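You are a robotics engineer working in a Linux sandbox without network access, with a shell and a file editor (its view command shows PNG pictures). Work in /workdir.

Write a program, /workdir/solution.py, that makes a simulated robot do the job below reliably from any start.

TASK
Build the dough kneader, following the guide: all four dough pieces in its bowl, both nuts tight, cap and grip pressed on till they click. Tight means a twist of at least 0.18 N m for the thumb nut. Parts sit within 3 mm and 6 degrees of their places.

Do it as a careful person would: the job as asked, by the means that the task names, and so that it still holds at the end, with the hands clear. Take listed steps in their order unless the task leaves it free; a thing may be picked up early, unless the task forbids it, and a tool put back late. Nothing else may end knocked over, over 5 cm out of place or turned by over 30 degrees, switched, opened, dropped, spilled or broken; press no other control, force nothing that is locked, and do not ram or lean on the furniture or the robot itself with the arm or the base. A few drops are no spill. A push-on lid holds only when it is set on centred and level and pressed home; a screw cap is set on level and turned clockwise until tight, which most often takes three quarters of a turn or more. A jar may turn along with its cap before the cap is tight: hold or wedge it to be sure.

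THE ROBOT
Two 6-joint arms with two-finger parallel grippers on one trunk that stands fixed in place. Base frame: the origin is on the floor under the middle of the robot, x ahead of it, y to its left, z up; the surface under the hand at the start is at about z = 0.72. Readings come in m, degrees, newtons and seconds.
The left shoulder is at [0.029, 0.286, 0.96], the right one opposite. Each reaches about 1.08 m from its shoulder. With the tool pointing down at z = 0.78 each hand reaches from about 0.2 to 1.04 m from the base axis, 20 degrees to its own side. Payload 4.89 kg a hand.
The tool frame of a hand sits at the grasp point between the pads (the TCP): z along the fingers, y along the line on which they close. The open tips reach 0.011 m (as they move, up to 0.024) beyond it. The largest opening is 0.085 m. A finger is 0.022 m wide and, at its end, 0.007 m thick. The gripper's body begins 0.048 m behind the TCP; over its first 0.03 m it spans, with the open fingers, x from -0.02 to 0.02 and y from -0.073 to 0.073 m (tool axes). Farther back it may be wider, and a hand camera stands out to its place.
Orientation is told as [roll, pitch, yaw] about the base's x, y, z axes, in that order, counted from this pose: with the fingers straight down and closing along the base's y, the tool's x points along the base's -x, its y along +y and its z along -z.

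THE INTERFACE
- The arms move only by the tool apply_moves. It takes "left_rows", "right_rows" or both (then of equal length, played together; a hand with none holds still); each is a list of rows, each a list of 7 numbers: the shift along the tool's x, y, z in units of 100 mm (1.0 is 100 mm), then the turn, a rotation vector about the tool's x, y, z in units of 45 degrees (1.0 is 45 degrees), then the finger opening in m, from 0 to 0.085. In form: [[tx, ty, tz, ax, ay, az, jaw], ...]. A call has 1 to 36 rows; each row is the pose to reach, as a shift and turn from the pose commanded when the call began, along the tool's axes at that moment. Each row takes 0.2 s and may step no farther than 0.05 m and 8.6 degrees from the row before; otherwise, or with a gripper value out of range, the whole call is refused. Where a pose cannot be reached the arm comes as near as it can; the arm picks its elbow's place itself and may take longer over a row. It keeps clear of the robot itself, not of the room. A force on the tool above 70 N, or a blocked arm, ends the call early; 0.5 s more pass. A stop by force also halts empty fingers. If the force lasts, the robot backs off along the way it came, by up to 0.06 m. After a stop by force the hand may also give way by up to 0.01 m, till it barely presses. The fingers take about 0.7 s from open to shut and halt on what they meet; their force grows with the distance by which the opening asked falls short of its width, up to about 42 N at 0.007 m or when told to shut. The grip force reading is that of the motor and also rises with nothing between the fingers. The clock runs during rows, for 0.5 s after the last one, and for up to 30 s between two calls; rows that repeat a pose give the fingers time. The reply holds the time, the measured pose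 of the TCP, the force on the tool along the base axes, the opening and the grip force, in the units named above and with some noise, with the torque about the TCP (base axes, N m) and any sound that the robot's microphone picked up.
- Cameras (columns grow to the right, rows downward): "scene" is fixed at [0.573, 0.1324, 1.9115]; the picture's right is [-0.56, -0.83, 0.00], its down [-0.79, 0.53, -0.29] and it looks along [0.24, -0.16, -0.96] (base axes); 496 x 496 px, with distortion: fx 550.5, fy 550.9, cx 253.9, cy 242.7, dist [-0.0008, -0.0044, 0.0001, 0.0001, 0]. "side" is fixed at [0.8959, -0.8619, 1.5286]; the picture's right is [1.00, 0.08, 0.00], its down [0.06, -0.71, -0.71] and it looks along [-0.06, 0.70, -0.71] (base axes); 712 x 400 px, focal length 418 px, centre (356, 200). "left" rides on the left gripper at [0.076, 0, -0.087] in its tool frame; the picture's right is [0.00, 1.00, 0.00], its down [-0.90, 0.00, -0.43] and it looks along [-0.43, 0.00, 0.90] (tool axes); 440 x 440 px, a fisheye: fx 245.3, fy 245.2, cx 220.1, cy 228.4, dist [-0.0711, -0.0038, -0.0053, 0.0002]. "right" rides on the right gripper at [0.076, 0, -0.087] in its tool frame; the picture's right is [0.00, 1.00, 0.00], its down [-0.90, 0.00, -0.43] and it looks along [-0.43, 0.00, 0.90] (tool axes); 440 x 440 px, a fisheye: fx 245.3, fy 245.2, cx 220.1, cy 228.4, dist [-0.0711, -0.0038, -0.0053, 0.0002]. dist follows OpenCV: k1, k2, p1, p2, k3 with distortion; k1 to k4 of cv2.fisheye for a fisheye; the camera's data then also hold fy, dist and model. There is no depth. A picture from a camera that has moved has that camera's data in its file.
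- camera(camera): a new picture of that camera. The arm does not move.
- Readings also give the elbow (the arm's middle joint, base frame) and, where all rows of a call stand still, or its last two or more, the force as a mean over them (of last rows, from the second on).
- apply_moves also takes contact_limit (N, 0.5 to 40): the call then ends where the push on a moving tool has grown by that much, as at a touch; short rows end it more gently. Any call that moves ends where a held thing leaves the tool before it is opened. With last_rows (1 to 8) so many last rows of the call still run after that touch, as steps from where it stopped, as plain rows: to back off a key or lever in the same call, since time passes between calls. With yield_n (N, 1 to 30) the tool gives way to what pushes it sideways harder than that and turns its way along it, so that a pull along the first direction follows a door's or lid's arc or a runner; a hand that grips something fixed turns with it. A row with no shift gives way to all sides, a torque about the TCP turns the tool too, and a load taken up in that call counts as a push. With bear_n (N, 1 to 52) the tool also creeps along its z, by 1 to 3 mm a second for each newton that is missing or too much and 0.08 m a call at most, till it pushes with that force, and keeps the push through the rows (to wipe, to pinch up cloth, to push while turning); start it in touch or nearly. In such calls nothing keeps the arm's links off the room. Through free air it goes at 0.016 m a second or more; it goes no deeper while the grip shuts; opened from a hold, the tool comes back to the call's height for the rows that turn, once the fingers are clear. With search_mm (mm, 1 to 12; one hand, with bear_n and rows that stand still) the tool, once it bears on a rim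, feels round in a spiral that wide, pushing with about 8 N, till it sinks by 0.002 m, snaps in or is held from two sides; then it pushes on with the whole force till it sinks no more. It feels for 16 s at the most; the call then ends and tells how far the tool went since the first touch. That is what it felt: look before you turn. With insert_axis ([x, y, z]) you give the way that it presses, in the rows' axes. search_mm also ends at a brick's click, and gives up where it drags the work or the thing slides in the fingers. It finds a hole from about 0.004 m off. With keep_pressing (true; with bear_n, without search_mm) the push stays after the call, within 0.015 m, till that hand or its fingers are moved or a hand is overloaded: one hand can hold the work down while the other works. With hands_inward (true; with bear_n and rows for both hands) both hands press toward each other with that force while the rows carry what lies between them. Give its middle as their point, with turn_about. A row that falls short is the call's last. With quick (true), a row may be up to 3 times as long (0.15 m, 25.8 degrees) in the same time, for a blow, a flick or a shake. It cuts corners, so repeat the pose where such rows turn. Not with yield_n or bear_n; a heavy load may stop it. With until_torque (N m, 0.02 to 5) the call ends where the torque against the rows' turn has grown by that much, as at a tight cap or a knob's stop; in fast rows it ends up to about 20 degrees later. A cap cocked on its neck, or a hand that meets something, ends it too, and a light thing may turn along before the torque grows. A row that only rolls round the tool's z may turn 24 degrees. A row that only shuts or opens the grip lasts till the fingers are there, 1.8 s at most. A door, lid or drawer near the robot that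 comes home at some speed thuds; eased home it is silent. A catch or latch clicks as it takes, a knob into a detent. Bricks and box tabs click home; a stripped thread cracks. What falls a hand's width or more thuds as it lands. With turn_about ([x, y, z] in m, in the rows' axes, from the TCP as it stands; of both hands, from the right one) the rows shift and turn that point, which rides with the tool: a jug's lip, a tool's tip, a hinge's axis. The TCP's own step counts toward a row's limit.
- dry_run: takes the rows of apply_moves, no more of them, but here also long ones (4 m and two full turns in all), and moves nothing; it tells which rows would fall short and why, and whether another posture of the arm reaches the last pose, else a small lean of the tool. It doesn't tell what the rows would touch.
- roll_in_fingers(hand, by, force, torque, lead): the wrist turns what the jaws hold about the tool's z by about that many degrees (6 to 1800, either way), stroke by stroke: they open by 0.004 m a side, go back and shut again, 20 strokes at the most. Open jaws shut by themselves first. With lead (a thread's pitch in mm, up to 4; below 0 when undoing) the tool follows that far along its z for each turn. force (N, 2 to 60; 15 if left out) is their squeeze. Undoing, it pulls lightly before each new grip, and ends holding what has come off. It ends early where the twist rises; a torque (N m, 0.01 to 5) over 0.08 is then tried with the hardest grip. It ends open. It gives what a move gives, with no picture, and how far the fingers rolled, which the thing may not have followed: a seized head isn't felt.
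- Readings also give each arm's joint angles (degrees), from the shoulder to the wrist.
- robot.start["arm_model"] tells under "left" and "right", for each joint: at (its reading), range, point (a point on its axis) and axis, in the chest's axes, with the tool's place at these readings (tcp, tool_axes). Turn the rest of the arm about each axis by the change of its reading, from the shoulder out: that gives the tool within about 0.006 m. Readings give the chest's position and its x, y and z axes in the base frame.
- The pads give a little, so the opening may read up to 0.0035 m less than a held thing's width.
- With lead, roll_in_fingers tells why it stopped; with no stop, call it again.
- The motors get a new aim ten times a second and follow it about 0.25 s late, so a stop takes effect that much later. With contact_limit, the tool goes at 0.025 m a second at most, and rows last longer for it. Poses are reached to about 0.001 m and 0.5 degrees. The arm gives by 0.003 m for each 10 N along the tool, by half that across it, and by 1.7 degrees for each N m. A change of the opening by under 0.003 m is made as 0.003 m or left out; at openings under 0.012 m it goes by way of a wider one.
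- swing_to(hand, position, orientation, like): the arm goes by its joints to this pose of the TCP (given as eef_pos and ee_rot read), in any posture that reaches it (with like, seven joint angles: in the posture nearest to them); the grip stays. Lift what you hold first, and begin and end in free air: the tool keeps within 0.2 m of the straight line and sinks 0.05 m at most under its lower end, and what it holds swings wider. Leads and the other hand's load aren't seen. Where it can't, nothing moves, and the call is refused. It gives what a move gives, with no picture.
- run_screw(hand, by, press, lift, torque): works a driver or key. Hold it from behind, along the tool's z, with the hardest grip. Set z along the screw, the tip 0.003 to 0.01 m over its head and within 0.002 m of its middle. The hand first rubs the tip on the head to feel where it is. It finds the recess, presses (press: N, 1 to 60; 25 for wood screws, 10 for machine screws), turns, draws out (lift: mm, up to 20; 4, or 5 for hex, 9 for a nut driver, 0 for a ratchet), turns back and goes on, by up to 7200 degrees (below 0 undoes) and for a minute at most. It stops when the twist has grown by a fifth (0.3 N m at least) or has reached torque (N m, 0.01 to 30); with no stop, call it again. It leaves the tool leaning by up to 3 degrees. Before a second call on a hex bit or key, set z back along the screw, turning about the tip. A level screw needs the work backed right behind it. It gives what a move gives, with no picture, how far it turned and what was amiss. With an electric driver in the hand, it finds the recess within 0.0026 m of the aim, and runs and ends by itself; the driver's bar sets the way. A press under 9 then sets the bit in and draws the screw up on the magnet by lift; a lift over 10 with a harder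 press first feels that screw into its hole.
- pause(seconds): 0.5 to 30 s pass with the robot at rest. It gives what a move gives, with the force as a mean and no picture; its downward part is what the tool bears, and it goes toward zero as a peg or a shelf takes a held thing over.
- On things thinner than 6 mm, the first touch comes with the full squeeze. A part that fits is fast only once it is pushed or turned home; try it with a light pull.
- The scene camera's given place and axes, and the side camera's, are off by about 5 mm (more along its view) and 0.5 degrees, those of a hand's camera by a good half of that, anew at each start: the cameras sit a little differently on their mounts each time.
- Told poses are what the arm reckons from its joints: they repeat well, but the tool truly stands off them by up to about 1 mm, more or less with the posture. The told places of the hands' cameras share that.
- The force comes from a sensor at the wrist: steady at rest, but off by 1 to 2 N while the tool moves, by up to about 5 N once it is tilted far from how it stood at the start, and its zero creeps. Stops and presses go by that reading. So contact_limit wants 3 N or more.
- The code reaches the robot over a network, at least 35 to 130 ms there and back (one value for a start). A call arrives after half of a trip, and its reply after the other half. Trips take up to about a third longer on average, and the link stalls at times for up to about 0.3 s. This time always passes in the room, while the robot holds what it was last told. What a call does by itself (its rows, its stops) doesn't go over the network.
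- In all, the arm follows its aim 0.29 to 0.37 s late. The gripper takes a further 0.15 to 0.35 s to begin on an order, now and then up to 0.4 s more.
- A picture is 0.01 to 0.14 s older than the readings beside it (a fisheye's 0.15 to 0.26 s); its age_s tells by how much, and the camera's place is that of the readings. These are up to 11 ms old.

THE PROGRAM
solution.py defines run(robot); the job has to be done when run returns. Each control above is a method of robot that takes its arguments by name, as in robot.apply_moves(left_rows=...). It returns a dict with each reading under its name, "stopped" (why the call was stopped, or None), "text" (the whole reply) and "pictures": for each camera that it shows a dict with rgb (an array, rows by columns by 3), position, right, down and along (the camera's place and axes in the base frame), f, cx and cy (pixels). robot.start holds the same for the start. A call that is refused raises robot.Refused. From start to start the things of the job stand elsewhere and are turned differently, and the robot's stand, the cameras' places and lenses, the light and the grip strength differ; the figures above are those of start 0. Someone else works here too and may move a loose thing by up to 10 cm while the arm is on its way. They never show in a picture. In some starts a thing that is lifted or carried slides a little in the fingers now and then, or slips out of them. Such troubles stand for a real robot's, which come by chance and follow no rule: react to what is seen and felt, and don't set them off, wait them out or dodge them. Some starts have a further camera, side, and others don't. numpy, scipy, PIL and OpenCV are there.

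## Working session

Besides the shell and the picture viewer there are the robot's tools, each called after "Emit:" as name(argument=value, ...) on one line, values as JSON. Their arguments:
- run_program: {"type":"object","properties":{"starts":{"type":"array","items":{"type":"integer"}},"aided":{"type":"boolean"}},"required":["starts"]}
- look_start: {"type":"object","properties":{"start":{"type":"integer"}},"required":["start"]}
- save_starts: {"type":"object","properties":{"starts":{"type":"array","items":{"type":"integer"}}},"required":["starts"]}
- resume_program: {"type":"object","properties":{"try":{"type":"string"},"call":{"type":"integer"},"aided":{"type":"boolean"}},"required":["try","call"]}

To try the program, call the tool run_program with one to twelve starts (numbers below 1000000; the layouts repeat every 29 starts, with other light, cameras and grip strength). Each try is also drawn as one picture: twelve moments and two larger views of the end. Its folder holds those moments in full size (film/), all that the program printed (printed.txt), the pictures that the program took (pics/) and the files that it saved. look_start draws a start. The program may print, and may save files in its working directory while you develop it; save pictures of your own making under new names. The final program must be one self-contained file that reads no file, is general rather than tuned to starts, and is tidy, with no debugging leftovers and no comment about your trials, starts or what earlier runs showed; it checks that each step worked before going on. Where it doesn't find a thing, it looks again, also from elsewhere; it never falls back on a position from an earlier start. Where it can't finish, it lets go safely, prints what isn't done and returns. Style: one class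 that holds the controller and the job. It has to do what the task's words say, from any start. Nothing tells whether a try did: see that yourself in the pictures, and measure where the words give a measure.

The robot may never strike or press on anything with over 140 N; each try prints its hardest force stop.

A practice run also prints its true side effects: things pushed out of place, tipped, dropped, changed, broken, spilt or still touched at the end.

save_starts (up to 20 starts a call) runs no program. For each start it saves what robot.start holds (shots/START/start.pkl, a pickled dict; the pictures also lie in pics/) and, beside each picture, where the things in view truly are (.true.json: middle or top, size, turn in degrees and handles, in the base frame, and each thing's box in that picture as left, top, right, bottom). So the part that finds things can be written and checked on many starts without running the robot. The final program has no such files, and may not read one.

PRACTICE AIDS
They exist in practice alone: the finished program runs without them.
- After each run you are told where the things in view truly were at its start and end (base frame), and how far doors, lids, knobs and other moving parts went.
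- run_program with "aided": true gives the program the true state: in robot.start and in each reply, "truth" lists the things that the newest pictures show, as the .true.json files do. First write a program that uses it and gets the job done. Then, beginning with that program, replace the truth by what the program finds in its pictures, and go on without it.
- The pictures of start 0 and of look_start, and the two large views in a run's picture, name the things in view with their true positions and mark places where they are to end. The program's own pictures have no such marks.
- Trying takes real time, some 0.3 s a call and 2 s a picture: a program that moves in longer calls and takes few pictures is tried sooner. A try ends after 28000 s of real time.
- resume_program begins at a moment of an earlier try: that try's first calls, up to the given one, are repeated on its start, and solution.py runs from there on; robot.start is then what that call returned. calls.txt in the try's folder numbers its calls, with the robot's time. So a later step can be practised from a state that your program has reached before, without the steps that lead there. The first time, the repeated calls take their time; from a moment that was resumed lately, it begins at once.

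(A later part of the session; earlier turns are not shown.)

```bash
cd /workdir && cat src/a_geom.py
```

```text
"""Builds the dough kneader, following its guide.

The parts are found by fitting their outlines to pictures of the hand cameras. Grasps and paths are
planned against a height map of what was found, and each step is checked by touch and by sight.
Lengths are in metres and angles in degrees, except that shapes are written in millimetres.
"""
import contextlib
import functools
import itertools
from types import SimpleNamespace

import cv2
import numpy as np
from scipy.spatial import cKDTree
from scipy.spatial.transform import Rotation

MM = 0.001
X, Y, Z = np.eye(3)
HANDS = ("right", "left")
OTHER = {"right": "left", "left": "right"}
TABLE_HEIGHT = 0.72
BOARD_SIZE = np.array([0.33, 0.88, 0.009])


# ---------------------------------------------------------------- poses (4 x 4 matrices)

def frame(position=(0, 0, 0), axes=np.eye(3)):
    pose = np.eye(4)
    pose[:3, :3], pose[:3, 3] = axes, position
    return pose


def shift(x, y, z):
    return frame((x, y, z))


def turn(axis, degrees):
    return frame(axes=cv2.Rodrigues(np.radians(degrees) * np.asarray(axis, float))[0])


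def inverse(pose):
    return frame(-pose[:3, :3].T @ pose[:3, 3], pose[:3, :3].T)


def carry(pose, points):
    return points @ pose[:3, :3].T + pose[:3, 3]


def rotation_vector(pose):
    return Rotation.from_matrix(pose[:3, :3]).as_rotvec(degrees=True)


def unit(vectors):
    return vectors / (np.linalg.norm(vectors, axis=-1, keepdims=True) + 1e-12)


def dot(a, b):
    return np.sum(a * b, -1)


def angle_between(a, b):
    return np.degrees(np.arccos(np.clip(dot(unit(a), unit(b)), -1, 1)))


def heading(vector):
    return np.degrees(np.arctan2(vector[1], vector[0]))


def lean(pose):
    return angle_between(pose[:3, 2], Z)


def aligned(pose, axis):
    """The pose, turned the shortest way about its origin so that its z lies along the axis."""
    normal = np.cross(pose[:3, 2], axis)
    swing = turn(unit(normal), angle_between(pose[:3, 2], axis))
    return frame(pose[:3, 3], (swing @ pose)[:3, :3])


def flat(vector):
    return vector * [1, 1, 0]


def lattice(*ranges):
    return np.stack(np.meshgrid(*ranges, indexing="ij"), -1)


# ---------------------------------------------------------------- shapes

def lathe(*levels, x=0, hole=False):
    """A round solid, from levels of (height, radius)."""
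    rows = [(z, x, r, r) for z, r in levels]
    return SimpleNamespace(levels=np.array(rows) * MM, round=True, hole=hole)


def block(*levels, hole=False):
    """A square solid, from levels of (height, first x, last x, half width)."""
    rows = [(z, (a + b) / 2, abs(b - a) / 2, half) for z, a, b, half in levels]
    return SimpleNamespace(levels=np.array(rows) * MM, round=False, hole=hole)


def inside(solids, points):
    result = np.zeros(points.shape[:-1], bool)
    for solid in solids:
        heights = solid.levels[:, 0]
        margin = 0.05 * MM if solid.hole else -0.05 * MM
        within = (points[..., 2] > heights[0] - margin) & (points[..., 2] < heights[-1] + margin)
        x, y, z = points[within].T
        middle, half_x, half_y = (np.interp(z, heights, column) for column in solid.levels.T[1:])
        if solid.round:
            within[within] = np.hypot(x - middle, y) < half_x + margin
        else:
            within[within] = (abs(x - middle) < half_x + margin) & (abs(y) < half_y + margin)
        result = result & ~within if solid.hole else result | within
    return result


def mesh_edges(solid, step):
    """The edges of a solid's mesh: their two ends and the normals of the two faces that meet."""
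    z, middle, half_x, half_y = solid.levels.T[..., None]
    if solid.round:
        sides = int(np.clip(2 * np.pi * half_x.max() / step, 28, 120))
        angles = np.arange(sides) * 2 * np.pi / sides
        across, along = np.cos(angles), np.sin(angles)
    else:
        across, along = np.array([[1, -1, -1, 1], [1, 1, -1, -1]])
    corner = np.stack([middle + half_x * across, half_y * along, z + 0 * across], -1)
    following = np.roll(corner, -1, 1)
    side = following - corner
    faces = unit(np.cross(side[:-1] + side[1:], np.diff(corner, axis=0)))
    lid = np.broadcast_to(Z, faces[:1].shape)
    closed = np.concatenate([-lid, faces, lid])
    rings = np.stack([corner, following, closed[:-1], closed[1:]], -2)
    ribs = np.stack([corner[:-1], corner[1:], np.roll(faces, 1, 1), faces], -2)
    return np.concatenate([rings, ribs]).reshape(-1, 4, 3)


def shape(*solids, step=2 * MM, lumps=0):
    """Solids (a hole cuts those before it), with samples of their edges and of their surface.

    `lumps` is by how many pixels the real outline may stray from theirs.
    """
    edges = np.concatenate([mesh_edges(solid, step) for solid in solids])
    lengths = np.linalg.norm(edges[:, 1] - edges[:, 0], axis=1)
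    counts = np.ceil(lengths / step).astype(int)
    start, end, first, second = np.repeat(edges, counts, 0).transpose(1, 0, 2)
    part = np.concatenate([(np.arange(n) + 0.5) / n for n in counts])[:, None]
    points = start + part * (end - start)
    around = inside(solids, points[:, None] + 0.3 * MM * lattice(*[(-1, 1)] * 3).reshape(-1, 3))
    real = around.any(1) & ~around.all(1)
    low, high = points[real].min(0), points[real].max(0)
    grid = lattice(*(np.arange(a + step / 4, b, step) for a, b in zip(low, high)))
    full = np.pad(inside(solids, grid), 1)
    core = np.all([np.roll(full, way, axis) for way in (-1, 1) for axis in range(3)], 0)
    cloud = np.concatenate([points[real], grid[(full & ~core)[1:-1, 1:-1, 1:-1]]])
    return SimpleNamespace(
        solids=solids, points=points[real], spans=((end - start) / np.repeat(counts, counts)[:, None])[real],
        first=first[real], second=second[real], sharp=(dot(first, second) < 0.7)[real],
        lumps=lumps, cloud=cloud, centre=(low + high) / 2, radius=np.linalg.norm(high - low) / 2)


def blade(side):
    return block((2.5, 12 * side, 52.6 * side, 2.5), (17.2, 12 * side, 55.3 * side, 2.5),
                 (39.7, 47.6 * side, 59.4 * side, 2.5))


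POST_X, RING_RADIUS, CRANK_PIN_X = 106, 67.5, 61
SHAPES = {
    "board": shape(block((0, -165, 165, 440), (9, -165, 165, 440)), step=8 * MM),
    "base": shape(
        block((0, -100, 100, 55), (6, -100, 100, 55)), block((6, -123.8, 123.8, 79.4), (17.9, -123.3, 123.3, 78.9)),
        lathe((17.9, 69.5), (25.7, 68.8)), lathe((17.9, 64.7), (25.7, 68), hole=True),
        *[lathe((17.9, 8.9), (114, 8.9), (114, 3.2), (138, 3.2), x=x) for x in (-POST_X, POST_X)], step=3 * MM),
    "bowl": shape(
        lathe((0, 62), (80, 84.7)), lathe((3.5, 59.5), (80, 82), hole=True), lathe((3.5, 3), (19.5, 3)), step=3 * MM),
    "paddle": shape(
        lathe((0, 16), (18, 12.8), (18, 7.1), (113, 7.1)), blade(1), blade(-1),
        block((113, -4.4, 4.4, 4.4), (126, -4.4, 4.4, 4.4)), lathe((126, 2.1), (135.6, 2.1))),
    "dough": shape(
        lathe(*[(17 - 17 * np.cos(a), 20 * np.sin(a)) for a in np.radians(np.arange(10, 171, 16))]), lumps=3),
    "bar": shape(
        block((0, -122, 122, 20), (11.7, -122, 122, 20)), lathe((0, 11.7), (11.7, 11.7), hole=True),
        *[lathe((0, 4.4), (11.7, 4.4), x=x, hole=True) for x in (-POST_X, POST_X)], step=3 * MM),
    "nut": shape(lathe((0, 8.9), (5, 8.9), (5, 13.9), (18, 13.9)), lathe((0, 3.8), (18, 3.8), hole=True)),
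    "bush": shape(lathe((0, 10.5), (11, 10.5), (11, 17), (21, 17)), lathe((0, 8.2), (21, 7.3), hole=True)),
    "crank": shape(
        block((0, -14, 75, 13), (14.1, -14, 75, 13)), block((0, -4.7, 4.7, 4.7), (14.1, -4.7, 4.7, 4.7), hole=True),
        lathe((14.1, 3.4), (35.2, 3.4), x=CRANK_PIN_X)),
    "cap": shape(
        lathe((0, 11), (11.7, 11), (14.2, 6.5), (15, 1)), lathe((0, 3.8), (9, 2.5), hole=True), step=1.5 * MM),
    "grip": shape(lathe((0, 10.8), (36, 13.4), (43.2, 7.7)), lathe((0, 5.6), (22, 3.6), hole=True)),
}


# ---------------------------------------------------------------- the robot's build

UPPER_ARM, FOREARM, WRIST_OFFSET, WRIST_LINK, TOOL_LENGTH = 0.425, 0.392, 0.134, 0.1, 0.242
JOINT_LIMITS = np.array([[-160, -90, 9, -60, 15, -170], [160, 108, 155, 268, 165, 170]])
CAMERA_PLACE = np.array([0.076, 0, -0.087])
CAMERA_PITCH = 25.5
TOOL_DOWN = turn(Y, 180)


def arm_side(hand):
    """+1 for the right arm and -1 for the left, and where its first two joint axes cross."""
    side = 1 if hand == "right" else -1
    return side, np.array([0.06, -0.42 * side, 0.96])


def arm_pose(hand, joints):
    """The tool's pose, and the elbow and the wrist's joints, at these joint angles."""
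    side, shoulder = arm_side(hand)
    pan, lift, bend, wrist, swing, roll = np.radians(joints)
    out = np.array([np.cos(pan), side * np.sin(pan), 0])
    across = side * np.array([-out[1], out[0], 0])
    elbow = shoulder + UPPER_ARM * (np.sin(lift) * out + np.cos(lift) * Z)
    first = elbow + FOREARM * (np.sin(lift + bend) * out + np.cos(lift + bend) * Z)
    pitch = lift + bend - wrist
    link = np.cos(pitch) * out - np.sin(pitch) * Z
    second = first + WRIST_OFFSET * across
    third = second + WRIST_LINK * link
    z = np.cos(swing) * across - np.sin(swing) * (np.cos(pitch) * Z + np.sin(pitch) * out)
    x = -np.cos(roll) * link - side * np.sin(roll) * np.cross(z, link)
    tool = frame(third + TOOL_LENGTH * z, np.stack([x, np.cross(z, x), z], 1))
    return tool, np.array([elbow, first, second, third])


def arm_joints(hand, tools):
    """The joint angles for tool poses, elbow up. Out of reach they are not within the limits."""
    side, shoulder = arm_side(hand)
    x, y, z, position = np.moveaxis(tools[..., :3, :], -1, 0)
    third = position - TOOL_LENGTH * z - shoulder
    radius = np.hypot(third[..., 0], third[..., 1])
    pan = np.arctan2(third[..., 1], third[..., 0]) - side * np.arcsin(WRIST_OFFSET / np.maximum(radius, 0.25))
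    out = np.stack([np.cos(pan), np.sin(pan), 0 * pan], -1)
    pitch = np.arctan2(-dot(z, out), -z[..., 2])
    link = np.cos(pitch)[..., None] * out - np.sin(pitch)[..., None] * Z
    first = third - WRIST_LINK * link
    ahead, above = dot(first, out), first[..., 2]
    cosine = (ahead ** 2 + above ** 2 - UPPER_ARM ** 2 - FOREARM ** 2) / (2 * UPPER_ARM * FOREARM)
    bend = np.arccos(np.clip(cosine, -1, 1)) * (radius > 0.25)
    lift = np.arctan2(ahead, above) - np.arctan2(FOREARM * np.sin(bend), UPPER_ARM + FOREARM * cosine)
    swing = np.arccos(np.clip(side * np.cross(out, z)[..., 2], -1, 1))
    roll = side * np.arctan2(dot(link, y), -dot(link, x))
    return np.degrees(np.stack([side * pan, lift, bend, lift + bend - pitch, swing, roll], -1))


def within_limits(joints):
    return np.all((joints >= JOINT_LIMITS[0]) & (joints <= JOINT_LIMITS[1]), -1)


def reach_to(hand, points):
    return np.linalg.norm((points - arm_side(hand)[1])[..., :2], axis=-1)


def nearer_hand(point):
    return min(HANDS, key=lambda hand: reach_to(hand, point))


def fingertip(opening):
    """How far the fingertips reach beyond the TCP."""
    return np.interp(opening, [0, 0.03, 0.05, 0.07, 0.085], [0.0241, 0.0237, 0.021, 0.0165, 0.0111])


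def finger_pieces(opening):
    """The pad and the linkage of each finger, as convex pieces: corners in the tool's frame."""
    inner, tip = opening / 2 / MM, fingertip(opening) / MM
    knee_y, knee_z = np.interp(opening, [0, 0.085], [64, 73]), np.interp(opening, [0, 0.085], [-56, -84])
    outlines = [
        (11, [(inner, tip), (inner + 8, tip), (inner + 13, tip - 38), (inner, tip - 38)]),
        (19, [(inner + 6, tip - 33), (inner + 31, tip - 38), (knee_y, knee_z), (12, -80)])]
    return [np.array([(x, side * y, z) for x in (-half, half) for y, z in outline]) * MM
            for side in (-1, 1) for half, outline in outlines]


def body_pieces():
    """The gripper's body, the box on its back and its camera, like finger_pieces."""
    boxes = [(-20, 20, 38, -100, -46), (-38, 38, 38, -200, -100), (-56, -30, 19, -118, -78), (30, 102, 15, -122, -79)]
    return [np.array([(x, y, z) for x in (x0, x1) for y, z in ((-half, z0), (half, z0), (half, z1), (-half, z1))]) * MM
            for x0, x1, half, z0, z1 in boxes]


def skin(piece, step):
    """Points on the faces of a six-sided piece."""
    corners = piece.reshape(2, 4, 3)[:, [0, 1, 3, 2]].reshape(2, 2, 2, 3)
    counts = [int(np.linalg.norm(np.diff(corners, axis=k), axis=-1).max() / step) + 2 for k in range(3)]
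    parts = lattice(*(np.linspace(0, 1, n) for n in counts)).reshape(-1, 3)
    parts = parts[((parts == 0) | (parts == 1)).any(1)]
    weights = np.stack([1 - parts, parts], -1)
    return np.einsum("ni,nj,nk,ijkd->nd", *weights.transpose(1, 0, 2), corners)
```

```bash
cd /workdir && cat src/d_plan.py src/c_map.py
```

```text
# ---------------------------------------------------------------- grasps and paths

def pinch(width, low, high, step=15, line=np.eye(4)):
    """Where a part is pinched, in mm: the width between the pads, and the stretch of a line that they may touch.

    That line is the z of the frame `line`. The part offers the pinch again every `step` degrees round its own z.
    """
    return SimpleNamespace(width=width * MM, low=low * MM, high=high * MM, step=step, line=line)


def end_pinch(length, radius):
    return pinch(length, -radius, radius, 360, shift(0, 0, length / 2 * MM) @ turn(X, 90))


# A part is fitted by its first pinch. The others serve to turn it over or to draw it out of a corner.
PINCHES = {
    "bowl": [pinch(4, 54, 83, line=shift(0, 60.2 * MM, 0) @ turn(X, -16))],
    "paddle": [pinch(14, 85, 113)],
    "dough": [pinch(38, 6, 28)],
    "bar": [pinch(40, 0, 12, 180)],
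    "nut": [pinch(27.5, 5, 18), end_pinch(18, 8)],
    "bush": [pinch(33.5, 11, 21), pinch(21, 0, 11), end_pinch(21, 10)],
    "crank": [pinch(26, 0, 14, 180),
              *(pinch(6.8, 16, 35, 360, shift(CRANK_PIN_X * MM, 0, 0) @ turn(Z, yaw)) for yaw in range(0, 360, 45))],
    "cap": [pinch(21.6, 0, 11.7)],
    "grip": [pinch(26, 24, 40), end_pinch(43, 7)],
}
PAD_HALF_WIDTH, FINGER_PLAY, LEAST_GAP = 11 * MM, 12 * MM, 0.8 * MM
MOST_TILT = 50
ARM_GAP = 0.03
FINGER_EDGE = np.array([PAD_HALF_WIDTH, 0, fingertip(0)])
RUNG = 0.02
YAWS = range(0, 360, 15)


@functools.cache
def grasps(kind):
    """All ways to pinch a part: tool poses in its frame, widths, slants against its axis, and how poorly they hold."""
    found = []
    for rank, zone in enumerate(PINCHES[kind]):
        tip, gripper = fingertip(zone.width), hand_points(zone.width + 4 * MM, zone.width + FINGER_PLAY)
        gripper = np.concatenate([gripper + 1.5 * MM * (Z + side * X) for side in (-1, 1)])
        touched = np.arange(zone.low, zone.high, MM)[:, None] * Z
        heights = [zone.low - 6 * MM, zone.low - 3 * MM, *np.linspace(zone.low, zone.high, 5), zone.high + 3 * MM, zone.high + 6 * MM]
        for slant, height, depth in itertools.product(np.arange(-180, 180, 7.5), heights, (3, 6, 10, 14)):
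            pose = shift(0, 0, height) @ turn(Y, slant) @ TOOL_DOWN @ shift(0, 0, depth * MM - tip)
            x, _, z = carry(inverse(pose), touched).T
            covered = np.clip(np.minimum(tip - z, PAD_HALF_WIDTH - abs(x)) / (3 * MM), 0, 1).sum()
            if covered > 3 and not inside(SHAPES[kind].solids, carry(zone.line @ pose, gripper)).any():
                cost = 12 / covered + 0.01 * depth + 3 * (rank > 0)
                found += [(turn(Z, yaw) @ zone.line @ pose, zone.width, 180 if rank else abs(slant), cost)
                          for yaw in range(0, 360, zone.step)]
    return tuple(np.array(column) for column in zip(*found))


@functools.cache
def working_room(width):
    """Points of the room that the gripper takes as it comes up to a part, pinches it and draws back."""
    points = hand_points(width, width + FINGER_PLAY)
    return np.concatenate([points, points[::2] - 0.015 * Z, points[1::2] - 0.03 * Z])


def standoff(kind, grasp, width):
    """How far the tool draws back from a grasp till its fingers are clear of the part."""
    x, y, z = carry(inverse(grasp), SHAPES[kind].cloud).T
    between = (abs(x) < 0.02) & (abs(y) < width / 2 + 0.02)
    return fingertip(width) - z[between].min() + 0.008


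def tip_height(tools, width):
    """The height of the fingertips' lowest corner, for each tool pose."""
    x, y, z, height = np.moveaxis(tools[..., 2, :], -1, 0)
    return height + z * fingertip(width) - abs(x) * PAD_HALF_WIDTH - abs(y) * ((width + FINGER_PLAY) / 2 + 8 * MM)


def awkwardness(hand, tools, rise=0.04, most_tilt=MOST_TILT):
    """A cost for each tool pose. It is infinite unless the arm can also draw back and rise from there."""
    tilt = angle_between(tools[..., :3, 2], -Z)
    cost, upright = np.full(tilt.shape, np.inf), tilt < most_tilt
    joints = arm_joints(hand, np.stack([tools[upright], tools[upright] @ shift(0, 0, -0.04), shift(0, 0, rise) @ tools[upright]]))
    stretch = np.maximum(25 - joints[..., 2].min(0), 0) / 12
    cost[upright] = np.where(
        within_limits(joints).all(0), (tilt[upright] / 25) ** 2 + (joints[0, :, 5] / 170) ** 2 + stretch, np.inf)
    return cost


def lift_needed(hand, tool, points, relief):
    return max(0, LEAST_GAP - arm_clearance(hand, arm_joints(hand, tool), points, relief, relief.near))


def choose_transfer(hand, part, relief, goals, goal_costs=0, most_slant=180, most_gap=0, rise=0.04, suits=None):
    """The best grasp of the part and the pose to let it go in, or None. That pose may hang a gap over its goal.

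    `suits`, if given, tells by its index whether a goal may be taken.
    """
    poses, widths, slants, costs = grasps(part.kind)
    picks = part.pose @ poses
    costs = costs + awkwardness(hand, picks)
    for earlier in part.tried:
        change = inverse(earlier) @ picks
        costs += 3 * ((np.linalg.norm(change[:, :3, 3], axis=1) < 0.02) & (abs(change[:, 1, 1]) > 0.94) & (change[:, 2, 2] > 0.97))
    usable = np.isfinite(costs) & (slants <= most_slant) & (tip_height(picks, widths) > lowest(part) + LEAST_GAP)
    poses, widths, picks, places = poses[usable], widths[usable], picks[usable], goals @ poses[usable, None]
    floors = np.array([lowest(make_thing(part.kind, goal)) for goal in goals])
    gaps = np.maximum(floors + LEAST_GAP - tip_height(places, widths[:, None]), 0)
    totals = costs[usable, None] + goal_costs + awkwardness(hand, places, rise)
    totals += np.where(gaps > most_gap, np.inf, gaps / (2 * MM))
    lifts = {}

    def lift(tool, width):
        key = np.rint(tool * 1e4).astype(int).tobytes(), width
        if key not in lifts:
            lifts[key] = lift_needed(hand, tool, working_room(width), relief) if len(lifts) < 6000 else np.inf
        return lifts[key]

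    order = np.argsort(totals, None)[:np.isfinite(totals).sum()]
    for g, p in zip(*np.unravel_index(order, totals.shape)):
        if lift(picks[g], widths[g]) == 0 and lift(places[g, p], widths[g]) <= most_gap and (not suits or suits(p)):
            goal = shift(0, 0, lift(places[g, p], widths[g])) @ goals[p]
            return SimpleNamespace(grasp=poses[g], width=widths[g], goal=goal)
    return None


def free_spots(relief, part, giver, taker, count=3):
    """Level places with room round them, where one hand can put the part down for the other, or for itself."""
    def room_from(cells):
        return cv2.distanceTransform((~cells).astype(np.uint8), cv2.DIST_L2, 5) * CELL

    local = np.dstack([map_points(), FLOOR])
    points = carry(relief.board.pose, local)
    level = room_from(widened(FLOOR, CELL) != -widened(-FLOOR, CELL)) > part.shape.radius + 0.02
    room = room_from(relief.exact > FLOOR + MM) - part.shape.radius
    usable = level & (room > 0.02) & (local[..., 0] > -0.3) & (local[..., 0] < 0.15) & (abs(local[..., 1]) < 0.42)
    usable &= (reach_to(taker, points) < np.minimum(reach_to(OTHER[taker], points) - 0.03, 0.84)) & (reach_to(taker, points) > 0.5)
    merit = np.minimum(room, 0.13) + 3 * FLOOR - 0.3 * np.maximum(reach_to(giver, points) - 0.72, 0)
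    spots = []
    while usable.any() and len(spots) < count:
        spots.append(points[usable][merit[usable].argmax()])
        usable &= np.linalg.norm(points - spots[-1], axis=-1) > 0.08
    return spots


def lowered(part):
    """The part's pose as it is turned now, at rest on a floor at z = 0 with its middle over the origin."""
    return frame(-flat(centre(part)) - lowest(part) * Z) @ part.pose


def laid_out(spots, rest):
    return np.array([frame(spot) @ turn(Z, yaw) @ rest for spot in spots for yaw in YAWS])


def ladder(hand, joints):
    """The joints that bring the tool higher, rung by rung, and as much nearer to the shoulder as that takes."""
    tool, rungs = arm_pose(hand, joints)[0], [joints]
    inward = unit(flat(arm_side(hand)[1] - tool[:3, 3]))
    for height in np.arange(1, 15) * RUNG:
        higher = arm_joints(hand, np.array([frame(height * Z + nearer * inward) @ tool for nearer in np.arange(0, 0.2, 0.004)]))
        higher[:, 5] = np.clip(higher[:, 5] + 360 * np.rint((joints[5] - higher[:, 5]) / 360), *JOINT_LIMITS[:, 5])
        rungs += list(higher[within_limits(higher)][:1])
    return rungs


def sweep(hand, start, goal):
    """Joint angles from the start to the goal, in steps that fit a row."""
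    count = int(np.abs(goal - start).max() / 8) + 1
    while True:
        path = np.linspace(start, goal, count + 1)
        poses = [arm_pose(hand, joints)[0] for joints in path]
        steps = [inverse(a) @ b for a, b in zip(poses, poses[1:])]
        excess = max(max(np.linalg.norm(s[:3, 3]) / 0.045, np.linalg.norm(rotation_vector(s)) / 8) for s in steps)
        if excess <= 1:
            return list(path[1:])
        count = int(count * excess) + 1


def route(hand, start, end, points, relief):
    """Tool poses that lead up, across, and as far down over the end as keeps a wide berth; None if there are none."""
    def clearance(joints):
        return arm_clearance(hand, joints, points, relief, relief.far)

    sides = []
    for joints in (start, end):
        rungs = ladder(hand, joints)
        free = next((k for k, rung in enumerate(rungs) if clearance(rung) > -MM), len(rungs) - 1)
        sides.append((rungs, free, carry(arm_pose(hand, rungs[free])[0], points)[:, 2].min()))
    (ups, _, _), (downs, last, _) = sides
    for level in min(side[2] for side in sides) + np.arange(20) * RUNG:
        up, over = (min(free + max(0, round((level - height) / RUNG)), len(rungs) - 1) for rungs, free, height in sides)
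        if all(clearance(joints) > -2 * MM for joints in sweep(hand, ups[up], downs[over])):
            stops = ups[:up + 1] + [ups[up]] * (up > 0) + [downs[over]] * (over > last) + downs[last:over + 1][::-1]
            return [arm_pose(hand, joints)[0] for a, b in zip(stops, stops[1:]) for joints in sweep(hand, a, b)]
    return None


def viewpoints(hand, target, distance, points, relief, slants):
    """Free tool poses whose camera sees the target from this far, at these slants against the vertical."""
    found, aim = [], CAMERA_PITCH - 6
    sight = carry(turn(Y, -aim), Z)
    for azimuth, slant in itertools.product(range(-180, 180, 15), slants):
        tool = frame(target) @ turn(Z, azimuth) @ turn(Y, aim - slant) @ TOOL_DOWN @ frame(-distance * sight - CAMERA_PLACE)
        joints = arm_joints(hand, tool)
        if within_limits(joints) and arm_clearance(hand, joints, points, relief, relief.far) > 0:
            found.append(SimpleNamespace(azimuth=azimuth, sight=tool[:3, :3] @ sight, tool=tool, joints=joints))
    return found


def press_aslant(hand, spot, relief):
    """Free tool poses whose shut fingertips bear with an edge on the spot, the handiest first."""
    tools = np.array([frame(spot) @ turn(Z, way) @ turn(Y, tilt) @ turn(Z, yaw) @ TOOL_DOWN @ frame(-edge)
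                      for way in YAWS for tilt in (45, 55, 65, 75)
                      for yaw, edge in ((0, [-1, 0, 1] * FINGER_EDGE), (180, [1, 0, 1] * FINGER_EDGE))])
    costs = awkwardness(hand, tools, most_tilt=80)
    return [tools[k] for k in np.argsort(costs)[:np.isfinite(costs).sum()]
            if headroom(relief, relief.far, carry(tools[k], BODY_POINTS)) > 0
            and not lift_needed(hand, shift(0, 0, 6 * MM) @ tools[k], hand_points(0), relief)]


def reach_past(hand, start, tools, other_arm, relief):
    """A way for the shut fingers to come down to one of these poses, clear of the other arm; None if there is none."""
    points, tree = hand_points(0), cKDTree(other_arm)

    def clear(poses):
        hulls = (arm_hull(hand, joints, points) for joints in arm_joints(hand, np.array(poses)))
        return all(np.isinf(tree.query(hull, distance_upper_bound=ARM_GAP)[0]).all() for hull in hulls)

    for tool in tools:
        over = shift(0, 0, 0.012) @ tool
        before = over @ shift(0, 0, -0.07)
        if within_limits(arm_joints(hand, before)) and clear([tool, over, before]):
            poses = route(hand, start, arm_joints(hand, before), points, relief)
            if poses and clear(poses):
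                return SimpleNamespace(poses=poses, before=before, over=over, touch=tool)
    return None


# ---------------------------------------------------------------- the height map

CELL = 2 * MM
MAP_CORNER = np.array([-0.42, -0.76])
MAP_CELLS = (400, 760)
GUIDE_HALF_WIDTH, GUIDE_SLOPE, GUIDE_HEIGHT = 0.215, 1.7, 0.28
CLUTTER_GAP, CLUTTER_HEIGHT = 0.07, 0.12


def map_points():
    return lattice(*(corner + CELL * np.arange(n) for corner, n in zip(MAP_CORNER, MAP_CELLS)))


def map_cells(local):
    cells = np.rint((local[..., :2] - MAP_CORNER) / CELL).astype(int)
    return cells[..., 0].clip(0, MAP_CELLS[0] - 1), cells[..., 1].clip(0, MAP_CELLS[1] - 1)


def ground_heights():
    """In the board's frame: the floor that parts rest on, room for the guide, and room for clutter further out."""
    x, y = np.moveaxis(map_points(), -1, 0)
    floor = BOARD_SIZE[2] * ((abs(x) < BOARD_SIZE[0] / 2) & (abs(y) < BOARD_SIZE[1] / 2))
    guide = np.clip((x - BOARD_SIZE[0] / 2) * GUIDE_SLOPE, 0, GUIDE_HEIGHT) * (abs(y) < GUIDE_HALF_WIDTH)
    clutter = np.clip((abs(y) - BOARD_SIZE[1] / 2 - CLUTTER_GAP) * 2.5, 0, CLUTTER_HEIGHT)
    return np.maximum.accumulate([floor, guide, clutter]).astype(np.float32)


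FLOOR, BARE_GROUND, WARY_GROUND = ground_heights()


def widened(heights, margin):
    size = 2 * round(margin / CELL) + 1
    return cv2.dilate(heights, cv2.getStructuringElement(cv2.MORPH_ELLIPSE, (size, size)))


def lowest(thing):
    return carry(thing.pose, thing.shape.points)[:, 2].min()


def top_of(thing):
    return thing.shape.cloud[:, 2].max()


def footprint(board, thing):
    return map_cells(carry(inverse(board.pose) @ thing.pose, thing.shape.cloud))


def make_relief(board, ground, things):
    """Heights of all that stands about, widened a little for close work and more for travel."""
    heights = ground.copy()
    to_board = inverse(board.pose)
    for thing in things:
        local = carry(to_board @ thing.pose, thing.shape.cloud)
        np.maximum.at(heights, map_cells(local), local[:, 2].astype(np.float32))
    return SimpleNamespace(
        board=board, to_board=to_board, exact=heights, near=widened(heights, 4 * MM), far=widened(heights, 22 * MM) + 15 * MM)


def headroom(relief, heights, points):
    local = carry(relief.to_board, points)
    return np.min(local[..., 2] - heights[map_cells(local)])


BODY_POINTS = np.concatenate([skin(piece, 10 * MM) for piece in body_pieces()])
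ARM_RADIUS = 62 * MM
ARM_SHELL = np.array([(0, 0, -52)] + [(35 * np.cos(a), 35 * np.sin(a), -38) for a in np.arange(6) * np.pi / 3]) * MM


def hand_points(*openings):
    """Points on the gripper at these openings, in the tool's frame."""
    return np.concatenate([skin(piece, 6 * MM) for opening in openings for piece in finger_pieces(opening)] + [BODY_POINTS])


def arm_axis(tool, links):
    """Points along the middle of the arm, from the elbow to the gripper's body."""
    links = np.vstack([links, carry(tool, -0.2 * Z)])
    return np.linspace(links[:-1], links[1:], 7).reshape(-1, 3)


def arm_clearance(hand, joints, points, relief, heights):
    """The least height of the arm, and of these points of its tool, over the relief."""
    tool, links = arm_pose(hand, joints)
    shell = arm_axis(tool, links)[:, None] + ARM_SHELL
    return min(headroom(relief, heights, carry(tool, points)), headroom(relief, relief.far, shell))


def arm_hull(hand, joints, points):
    """Points on the arm, and these points of its tool, in the base frame."""
    tool, links = arm_pose(hand, joints)
    axis = np.vstack([np.linspace(arm_side(hand)[1], links[0], 8), arm_axis(tool, links)])
    ball = ARM_RADIUS * unit(lattice(*[(-1, 0, 1)] * 3).reshape(-1, 3))
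    return np.concatenate([carry(tool, points), (axis[:, None] + ball).reshape(-1, 3)])
```

```bash
cd /workdir && cat src/b_vis.py | sed -n 1,226p
```

```text
# ---------------------------------------------------------------- pictures

SIGHT_STEPS = np.array([0.5, 1, 2, 3.5, 5, 7, 10, 13, 17, 22, 28, 35, 44, 55, 68, 84, 104, 130]) * MM


def make_mount():
    """How a hand's camera truly sits against its told place, and how well that is known."""
    return SimpleNamespace(pose=np.eye(4), certainty=np.diag(20 * np.repeat([0.003, 0.005], 3) ** -2.0))


def make_view(picture, tool=None, opening=None, mount=None):
    """A picture with its camera. A hand camera's told place is corrected by the shared `mount`."""
    told = frame(picture["position"], np.stack([picture[k] for k in ("right", "down", "along")], 1))
    rgb = np.asarray(picture["rgb"], np.uint8)
    view = SimpleNamespace(
        told=told, mount=mount or make_mount(),
        image=cv2.GaussianBlur(rgb.astype(np.float32), (0, 0), 0.6),
        fisheye=picture.get("model") == "fisheye", dist=picture.get("dist", np.zeros(4)),
        focal=np.array([picture["f"], picture.get("fy", picture["f"])]),
        middle=np.array([picture["cx"], picture["cy"]]), usable=np.zeros(rgb.shape[:2], np.uint8))
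    view.usable[3:-3, 3:-3] = 1
    if view.fisheye:
        pixels = lattice(np.arange(rgb.shape[0]), np.arange(rgb.shape[1]))[..., ::-1]
        view.usable[np.linalg.norm(pixels - view.middle, axis=-1) > 0.96 * picture["f"]] = 0
        gripper = np.concatenate([skin(piece, 1.5 * MM) for piece in finger_pieces(opening) + body_pieces()[:1]])
        columns, rows = project(view, carry(tool, gripper)).clip(0, len(rgb) - 1).astype(int).T
        view.usable[rows, columns] = 0
        view.usable = cv2.erode(view.usable, np.ones((9, 9), np.uint8))
    return view


def camera_pose(view):
    return view.told @ view.mount.pose


def project(view, points):
    camera = camera_pose(view)
    local = (points - camera[:3, 3]) @ camera[:3, :3]
    off_axis = np.hypot(local[..., 0], local[..., 1]) + 1e-12
    if view.fisheye:
        spread, terms = np.arctan2(off_axis, local[..., 2]), view.dist[:4]
    else:
        spread, terms = np.minimum(off_axis / np.maximum(local[..., 2], 1e-6), 2), view.dist[:2]
    bent = spread * np.polyval([*terms[::-1], 1], spread ** 2)
    return view.middle + view.focal * local[..., :2] * (bent / off_axis)[..., None]


def sample(image, pixels):
    return cv2.remap(image, pixels.astype(np.float32), None, cv2.INTER_LINEAR)


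def in_picture(view, pixels):
    height, width = view.usable.shape
    columns, rows = np.moveaxis(np.rint(pixels).astype(int), -1, 0)
    return view.usable[rows.clip(0, height - 1), columns.clip(0, width - 1)] > 0


def hidden(thing, points, eye):
    """Which points the thing hides from the eye."""
    local, eye = carry(inverse(thing.pose), points), carry(inverse(thing.pose), eye)
    ways = unit(eye - local)
    to_centre = thing.shape.centre - local
    ahead = dot(to_centre, ways)
    passing = np.linalg.norm(to_centre - np.maximum(ahead, 0)[:, None] * ways, axis=1) < thing.shape.radius
    if passing.any():
        steps = SIGHT_STEPS[SIGHT_STEPS < ahead.max() + thing.shape.radius]
        rays = local[passing, None] + steps[:, None] * ways[passing, None]
        passing[passing] = inside(thing.shape.solids, rays).any(1)
    return passing


def outline(thing, eye, others=()):
    """Indices of the edge samples that show from the eye: sharp edges and silhouettes."""
    form = thing.shape
    ways = carry(inverse(thing.pose), eye) - form.points
    grazing = dot(ways, form.first) * dot(ways, form.second) < 0
    shown = np.flatnonzero(form.sharp | grazing)
    for cover in (thing, *(other for other in others if other is not thing)):
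        if len(shown):
            shown = shown[~hidden(cover, carry(thing.pose, form.points[shown]), eye)]
    return shown


def find_edges(view, pixels, normals, width):
    """For each point, the offset along its normal to the likeliest edge, and that edge's support (0 to 1)."""
    offsets = np.arange(-int(2.5 * width + 2), int(2.5 * width + 2) + 0.1, 0.5)
    line = pixels[:, None] + offsets[:, None] * normals[:, None]
    aside = (normals[:, ::-1] * [1, -1])[:, None]
    before, middle, after = (sample(view.image, line + k * aside) for k in (-1, 0, 1))
    profile = (before + middle + after) / 3
    across = np.linalg.norm(profile[:, 2:] - profile[:, :-2], axis=2)
    along = np.linalg.norm(after - before, axis=2)[:, 2:-2] / 2
    slope = across[:, 1:-1]
    contrast = np.maximum(slope - along - 1, 0) / (profile[:, 2:-2].mean(2) + 40)
    peak = (slope >= across[:, :-2]) & (slope > across[:, 2:])
    rise, bend = across[:, :-2] - across[:, 2:], across[:, :-2] - 2 * slope + across[:, 2:]
    places = offsets[2:-2] + 0.25 * np.clip(rise / np.minimum(bend, -1e-6), -1, 1)
    support = peak * contrast / (contrast + 0.06) * np.exp(-0.5 * (places / width) ** 2)
    best = np.arange(len(pixels)), support.argmax(1)
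    return places[best], support[best]


def edge_terms(thing, view, shown, width):
    """How the thing's edges lie against the picture's, and how that changes as they move."""
    points = carry(thing.pose, thing.shape.points[shown])
    pixels = project(view, points + 1e-4 * np.eye(4, 3, -1)[:, None])
    seen = in_picture(view, pixels[0])
    if seen.sum() < 5:
        return None
    slopes = (pixels[1:] - pixels[0])[:, seen] / 1e-4
    spans = np.einsum("nk,knd->nd", thing.shape.spans[shown][seen] @ thing.pose[:3, :3].T, slopes)
    normals = unit(spans)[:, ::-1] * [1, -1]
    offsets, support = find_edges(view, pixels[0, seen], normals, max(width, thing.shape.lumps))
    return SimpleNamespace(
        points=points[seen], slopes=np.einsum("nd,knd->nk", normals, slopes), offsets=offsets,
        support=support, lengths=np.minimum(np.linalg.norm(spans, axis=1), 4))


def twist_slopes(terms, pivot):
    """The edges' change with a shift and with a turn about the pivot."""
    return np.hstack([terms.slopes, np.cross(terms.points - pivot, terms.slopes)])


def twisted(pose, twist, pivot):
    return frame(pivot + twist[:3]) @ turn(twist[3:], np.degrees(1)) @ frame(-pivot) @ pose


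def centre(thing):
    return carry(thing.pose, thing.shape.centre)


def in_sight(thing, view):
    return in_picture(view, project(view, carry(thing.pose, thing.shape.points[::20]))).mean() > 0.2


def make_thing(kind, pose, lost=False):
    """A thing: where it is and which hand saw it, how well it matched, and how far the job has got with it."""
    return SimpleNamespace(kind=kind, shape=SHAPES[kind], pose=pose, hand=None, lost=lost, score=0.0, match=0.0,
                           tried=[], alarmed=False, placed=False, fast=False, done=False)


def double(thing):
    return make_thing(thing.kind, thing.pose)


def fit(thing, views, widths=(6, 3, 1.5, 1), others=(), freedom=np.eye(6), give=(0.01, 0.3), riders=()):
    """Moves the thing, and its riders with it, till the edges lie on those of the pictures, and rates the match.

    `freedom` holds, as columns, the twists that it may make; `give` is the shift (m) and the turn
    (radians) that are plausible from where it starts.
    """
    stiffness = np.diag(np.repeat(give, 3) ** -2.0) * 20
    group, moved = (thing, *riders), np.zeros(6)
    for width in widths:
        shown = [(member, view, outline(member, camera_pose(view)[:3, 3], (*others, *group)))
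                 for member in group for view in views]
        for _ in range(2):
            pivot, normal, pull = centre(thing), stiffness.copy(), -stiffness @ moved
            found = [terms for sight in shown if (terms := edge_terms(*sight, width))]
            for terms in found:
                slopes = twist_slopes(terms, pivot)
                weighted = slopes.T * terms.support ** 2 * terms.lengths / width
                normal += weighted @ slopes
                pull += weighted @ terms.offsets
            twist = freedom @ np.linalg.solve(freedom.T @ normal @ freedom, freedom.T @ pull)
            for member in group:
                member.pose = twisted(member.pose, twist, pivot)
            moved += twist
    length = sum(terms.lengths.sum() for terms in found)
    thing.match = sum(terms.support @ terms.lengths for terms in found) / max(length, 20)
    thing.score = (thing.match - 0.25) * length
    return thing


def calibrate(thing, views, widths, others=()):
    """Fits a thing and the mount of the camera that took the views together. The board stays level on the table."""
    mount, moved = views[0].mount, np.zeros(6)
    stiffness = np.zeros((12, 12))
    stiffness[:6, :6], stiffness[6:, 6:] = np.diag(np.repeat([0.003, 0.03], 3) ** -2.0), mount.certainty
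    if thing.kind == "board":
        stiffness[2:5, 2:5] = 1e14 * np.eye(3)
    for width in widths:
        shown = [outline(thing, camera_pose(view)[:3, 3], others) for view in views]
        for _ in range(2):
            pivot, normal, pull = centre(thing), stiffness.copy(), -stiffness[:, 6:] @ moved
            for view, indices in zip(views, shown):
                terms, camera = edge_terms(thing, view, indices, width), camera_pose(view)
                if terms:
                    own = -twist_slopes(terms, camera[:3, 3]) @ np.kron(np.eye(2), camera[:3, :3])
                    slopes = np.hstack([twist_slopes(terms, pivot), own])
                    weighted = slopes.T * terms.support ** 2 * terms.lengths / width
                    normal += weighted @ slopes
                    pull += weighted @ terms.offsets
            twist = np.linalg.solve(normal, pull)
            thing.pose = twisted(thing.pose, twist[:6], pivot)
            mount.pose = mount.pose @ twisted(np.eye(4), twist[6:], np.zeros(3))
            moved += twist[6:]
    mount.certainty = np.linalg.inv(np.linalg.inv(normal)[6:, 6:])


def find_board(views):
    """The work board: a grey rectangle in a surround of wood. Its x points away from the robot."""
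    cell = 0.01
    reach = np.arange(-1.3, 1.3, cell)
    points = lattice(reach, reach, [TABLE_HEIGHT])[:, :, 0]
    total, count = np.zeros((2, len(reach), len(reach)), np.float32)
    for view in views:
        pixels = project(view, points)
        colour, seen = sample(cv2.blur(view.image, (3, 3)), pixels) + 5, in_picture(view, pixels)
        total += seen * np.clip((np.log(colour[..., 0] / colour[..., 2]) - 0.4) / 0.2, -1, 1)
        count += seen
    wooden = total / np.maximum(count, 1)
    depth, length = np.rint(BOARD_SIZE[:2] / cell).astype(int)
    ahead = (points[..., 0] > 0.4) & (points[..., 0] < 1.1) & (abs(points[..., 1]) < 0.5)
    choices = []
    for yaw in np.arange(-90, 90, 1.5):
        spun = carry(turn(Z, yaw), points)
        turned = sample(wooden, (spun[..., 1::-1] - reach[0]) / cell)
        core, inner, outer = (cv2.boxFilter(turned, -1, (length + k, depth + k), normalize=False) for k in (-8, 0, 8))
        score = np.where(ahead, (outer - inner) - (inner - core) - 0.2 * core, -np.inf)
        place = np.unravel_index(score.argmax(), score.shape)
        choices.append((score[place], frame(spun[place]) @ turn(Z, yaw)))
    board = make_thing("board", max(choices, key=lambda choice: choice[0])[1])
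    return fit(board, views, (5, 3, 2), freedom=np.eye(6)[:, [0, 1, 5]])
```

```bash
cd /workdir && cat src/d_find.py
```

```text
# ---------------------------------------------------------------- finding parts

# How each part may rest (turns about its x and then its y), and after how many degrees it looks the same.
RESTS = {
    "base": [(0, 0, 180)], "bowl": [(0, 0, 0)], "dough": [(0, 0, 0)], "bar": [(0, 0, 180), (90, 0, 180)],
    "paddle": [(0, 0, 180), (96, 0, 360)],
    "crank": [(0, 0, 360), (90, 0, 360), (-90, 0, 360), (180, -16, 360), (0, -90, 360)],
    "nut": [(0, 0, 0), (180, 0, 0), (90, 0, 360), (48, 0, 360)],
    "bush": [(0, 0, 0), (180, 0, 0), (90, 0, 360), (60, 0, 360)],
    "cap": [(0, 0, 0), (180, 0, 0), (90, 0, 360)],
    "grip": [(0, 0, 0), (180, 0, 0), (86, 0, 360)],
}
# The logarithms of brightness, red to green and green to blue against the board, and how much they vary.
COLOURS = {
    "base": ((-0.25, 0.85, 0), (0.5, 0.35, 0.2)), "bar": ((-0.25, 0.85, 0), (0.5, 0.35, 0.2)),
    "bowl": ((0, 0, 0), (0.6, 0.2, 0.2)), "paddle": ((0.05, 0.03, 0), (0.5, 0.15, 0.15)),
    "crank": ((0.2, 0, -0.05), (0.5, 0.12, 0.15)), "dough": ((0.35, 0.02, 0), (0.25, 0.1, 0.15)),
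    "nut": ((-1.05, 0.02, -0.07), (0.35, 0.12, 0.15)), "bush": ((-0.4, 0.23, 0.95), (0.6, 0.15, 0.35)),
    "cap": ((-0.35, 0.95, 0), (0.4, 0.3, 0.2)), "grip": ((0, 0.23, 0.33), (0.35, 0.15, 0.16)),
}
ROUND = ("bowl", "nut", "bush", "cap", "grip")
LAYER = 4 * MM


def resting(kind, about_x, about_y, yaw):
    """The part's pose at rest on a floor at z = 0, with its middle over the origin."""
    axes = turn(Z, yaw) @ turn(Y, about_y) @ turn(X, about_x)
    middle = carry(axes, SHAPES[kind].centre)
    return shift(-middle[0], -middle[1], -carry(axes, SHAPES[kind].points)[:, 2].min()) @ axes


def rest_poses(kind):
    step = min(np.degrees(6 * MM / SHAPES[kind].radius), 20)
    return [resting(kind, about_x, about_y, yaw) for about_x, about_y, period in RESTS[kind]
            for yaw in np.linspace(0, period, int(period / step) or 1, endpoint=False)]


def settled(thing, placed):
    """The thing's pose, upright where it stands nearly so on the floor, and a round one with its x level."""
    pose = thing.pose
    if thing.kind == "dough" or (not placed and thing.shape.radius < 0.03 and lean(pose) < 4):
        pose = aligned(pose, Z)
    if thing.kind in ROUND and 4 < lean(pose) < 176:
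        pose = pose @ turn(Z, heading(pose[2, :2]) - 90)
    return frame(centre(thing) - carry(pose, thing.shape.centre)) @ pose


def board_colour(board, view):
    points = carry(board.pose, lattice(*(np.linspace(-0.45, 0.45, 40) * size for size in BOARD_SIZE[:2]), [BOARD_SIZE[2]])[:, :, 0])
    pixels = project(view, points)
    colours = sample(view.image, pixels)[in_picture(view, pixels)] + 3
    colours = colours[colours[:, 0] < 1.4 * colours[:, 2]]
    return np.median(colours, 0) if len(colours) > 20 else np.array([150, 150, 140], np.float32)


def make_mosaic(board, views, low, high):
    """The views laid over a window of the map, from which colours and edges at any height are read."""
    first, last = map_cells(np.array(low)), map_cells(np.array(high))
    window = np.s_[first[0]:last[0] + 1, first[1]:last[1] + 1]
    floor = cv2.GaussianBlur(FLOOR, (0, 0), 4)[window]
    mosaic = SimpleNamespace(board=board, views=views, window=window, layers={},
                             floor=np.dstack([map_points()[window], floor]))
    total, weights = 0, 1e-6
    for view in views:
        colour, weight = laid_flat(mosaic, view, 12 * MM)
        total, weights = total + weight[..., None] * (colour + 3) / board_colour(board, view), weights + weight
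    red, green, blue = np.moveaxis(np.log(total / weights[..., None] + 0.01), -1, 0)
    mosaic.colour = np.dstack([np.log((np.exp(red) + np.exp(green) + np.exp(blue)) / 3), red - green, green - blue])
    return mosaic


def laid_flat(mosaic, view, height):
    """The view's colours at this height over the mosaic's floor, and how well it sees each place."""
    rows, columns = mosaic.floor.shape[:2]
    coarse = cv2.resize(mosaic.floor, (columns // 3, rows // 3), interpolation=cv2.INTER_LINEAR)
    points = carry(mosaic.board.pose, coarse + height * Z)
    pixels = project(view, points)
    weight = in_picture(view, pixels) * np.clip(unit(camera_pose(view)[:3, 3] - points)[..., 2] - 0.55, 0, 0.3)
    pixels, weight = (cv2.resize(grid.astype(np.float32), (columns, rows)) for grid in (pixels, weight))
    return sample(view.image, pixels), weight


def edge_layer(mosaic, level):
    """Edges on which the views agree at this level, as cosine and sine of twice their direction."""
    if level not in mosaic.layers:
        total, weights = 0, 0.05
        for view in mosaic.views:
            colour, weight = laid_flat(mosaic, view, level * LAYER)
            colour = cv2.log(cv2.GaussianBlur(colour, (0, 0), 0.7) + 30)
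            by_x, by_y = (cv2.Sobel(colour, -1, *order, scale=1 / 8) for order in ((0, 1), (1, 0)))
            xx, yy, xy = (cv2.transform(a * b, np.ones((1, 3))) for a, b in ((by_x, by_x), (by_y, by_y), (by_x, by_y)))
            total = total + np.stack([xx - yy, 2 * xy]) * (weight / (xx + yy + 0.06 ** 2))
            weights = weights + weight
        mosaic.layers[level] = np.pad(total / weights, ((0, 0), (80, 80), (80, 80)))
    return mosaic.layers[level]


def edge_response(mosaic, kind, rest):
    """At each place of the mosaic, how well the edges suit the part resting so, on all of its sides."""
    model = make_thing(kind, rest)
    shown = outline(model, 3.0 * Z)
    points, spans = carry(rest, model.shape.points[shown]), model.shape.spans[shown] @ rest[:3, :3].T
    order = np.argsort(np.arctan2(points[:, 1], points[:, 0]))
    lengths = np.cumsum((np.hypot(*spans.T[:2]) * (points[:, 2] < 0.09))[order])
    sectors = order[np.searchsorted(lengths, (np.arange(60) + 0.5) / 60 * lengths[-1])].reshape(6, -1)
    rows, columns = mosaic.floor.shape[:2]
    responses = np.zeros((len(sectors), rows, columns), np.float32)
    for picks, response in zip(sectors, responses):
        for point, span in zip(points[picks], spans[picks]):
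            row, column = np.rint(point[:2] / CELL).astype(int) + 80
            layer = edge_layer(mosaic, round(point[2] / LAYER))[:, row:row + rows, column:column + columns]
            twice = 2 * np.arctan2(span[1], span[0])
            for channel, factor in zip(layer, (-np.cos(twice), -np.sin(twice))):
                cv2.scaleAdd(channel, factor / len(picks), response, response)
    return (responses.mean(0) + responses.min(0)) / 2


def colour_likeness(mosaic, kind):
    mean, spread = COLOURS[kind]
    likeness = np.exp(-0.5 * np.sum(((mosaic.colour - mean) / spread) ** 2, -1)).astype(np.float32)
    return cv2.GaussianBlur(likeness, (0, 0), min(0.25 * SHAPES[kind].radius / CELL, 8))


def best_fit(guesses, views, others):
    """The guess that fits best: all get a rough fit, and the better ones a fine one."""
    guesses = sorted((fit(guess, views, (5, 3), others) for guess in guesses), key=lambda guess: -guess.score)
    return max((fit(guess, views, (2, 1), others) for guess in guesses[:5]), key=lambda guess: guess.score)


def distinct(finds, gap):
    """The finds that keep this gap from all that are listed before them."""
    kept = []
    for find in finds:
        if all(np.linalg.norm(centre(find) - centre(better)) > gap for better in kept):
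            kept.append(find)
    return kept


def search(mosaic, kind, known, places=4, tries=7):
    """The likeliest finds of a kind of part apart from the known things, best first, each with its rating."""
    board = mosaic.board
    taken = make_relief(board, BARE_GROUND - FLOOR, known).near[mosaic.window] > 0.008
    likeness = colour_likeness(mosaic, kind)
    rests = rest_poses(kind)
    responses = np.array([edge_response(mosaic, kind, rest).astype(np.float16) for rest in rests])
    rating = responses.max(0).astype(np.float32) * (0.25 + likeness) * ~taken
    finds = []
    for _ in range(places):
        peak = np.unravel_index(rating.argmax(), rating.shape)
        if rating[peak] <= 0:
            break
        apart = np.linalg.norm(mosaic.floor - mosaic.floor[peak], axis=-1)
        nearby, spots, guesses = responses[:, apart < 4 * CELL], mosaic.floor[apart < 4 * CELL], []
        for k in np.argsort(-nearby.max(1)):
            pose = board.pose @ frame(spots[nearby[k].argmax()]) @ rests[k]
            if len(guesses) < tries and all(np.trace(pose[:3, :3].T @ other.pose[:3, :3]) < 2.55 for other in guesses):
                guesses.append(make_thing(kind, pose))
        views = sorted((view for view in mosaic.views if in_sight(guesses[0], view)),
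                       key=lambda view: np.linalg.norm(camera_pose(view)[:3, 3] - centre(guesses[0])))[:5]
        if views:
            finds.append(best_fit(guesses, views, known))
            finds[-1].rating = finds[-1].match * (0.25 + likeness[peak])
        rating[apart < 0.022] = 0
    return distinct(sorted(finds, key=lambda find: -find.rating), 0.015)
```

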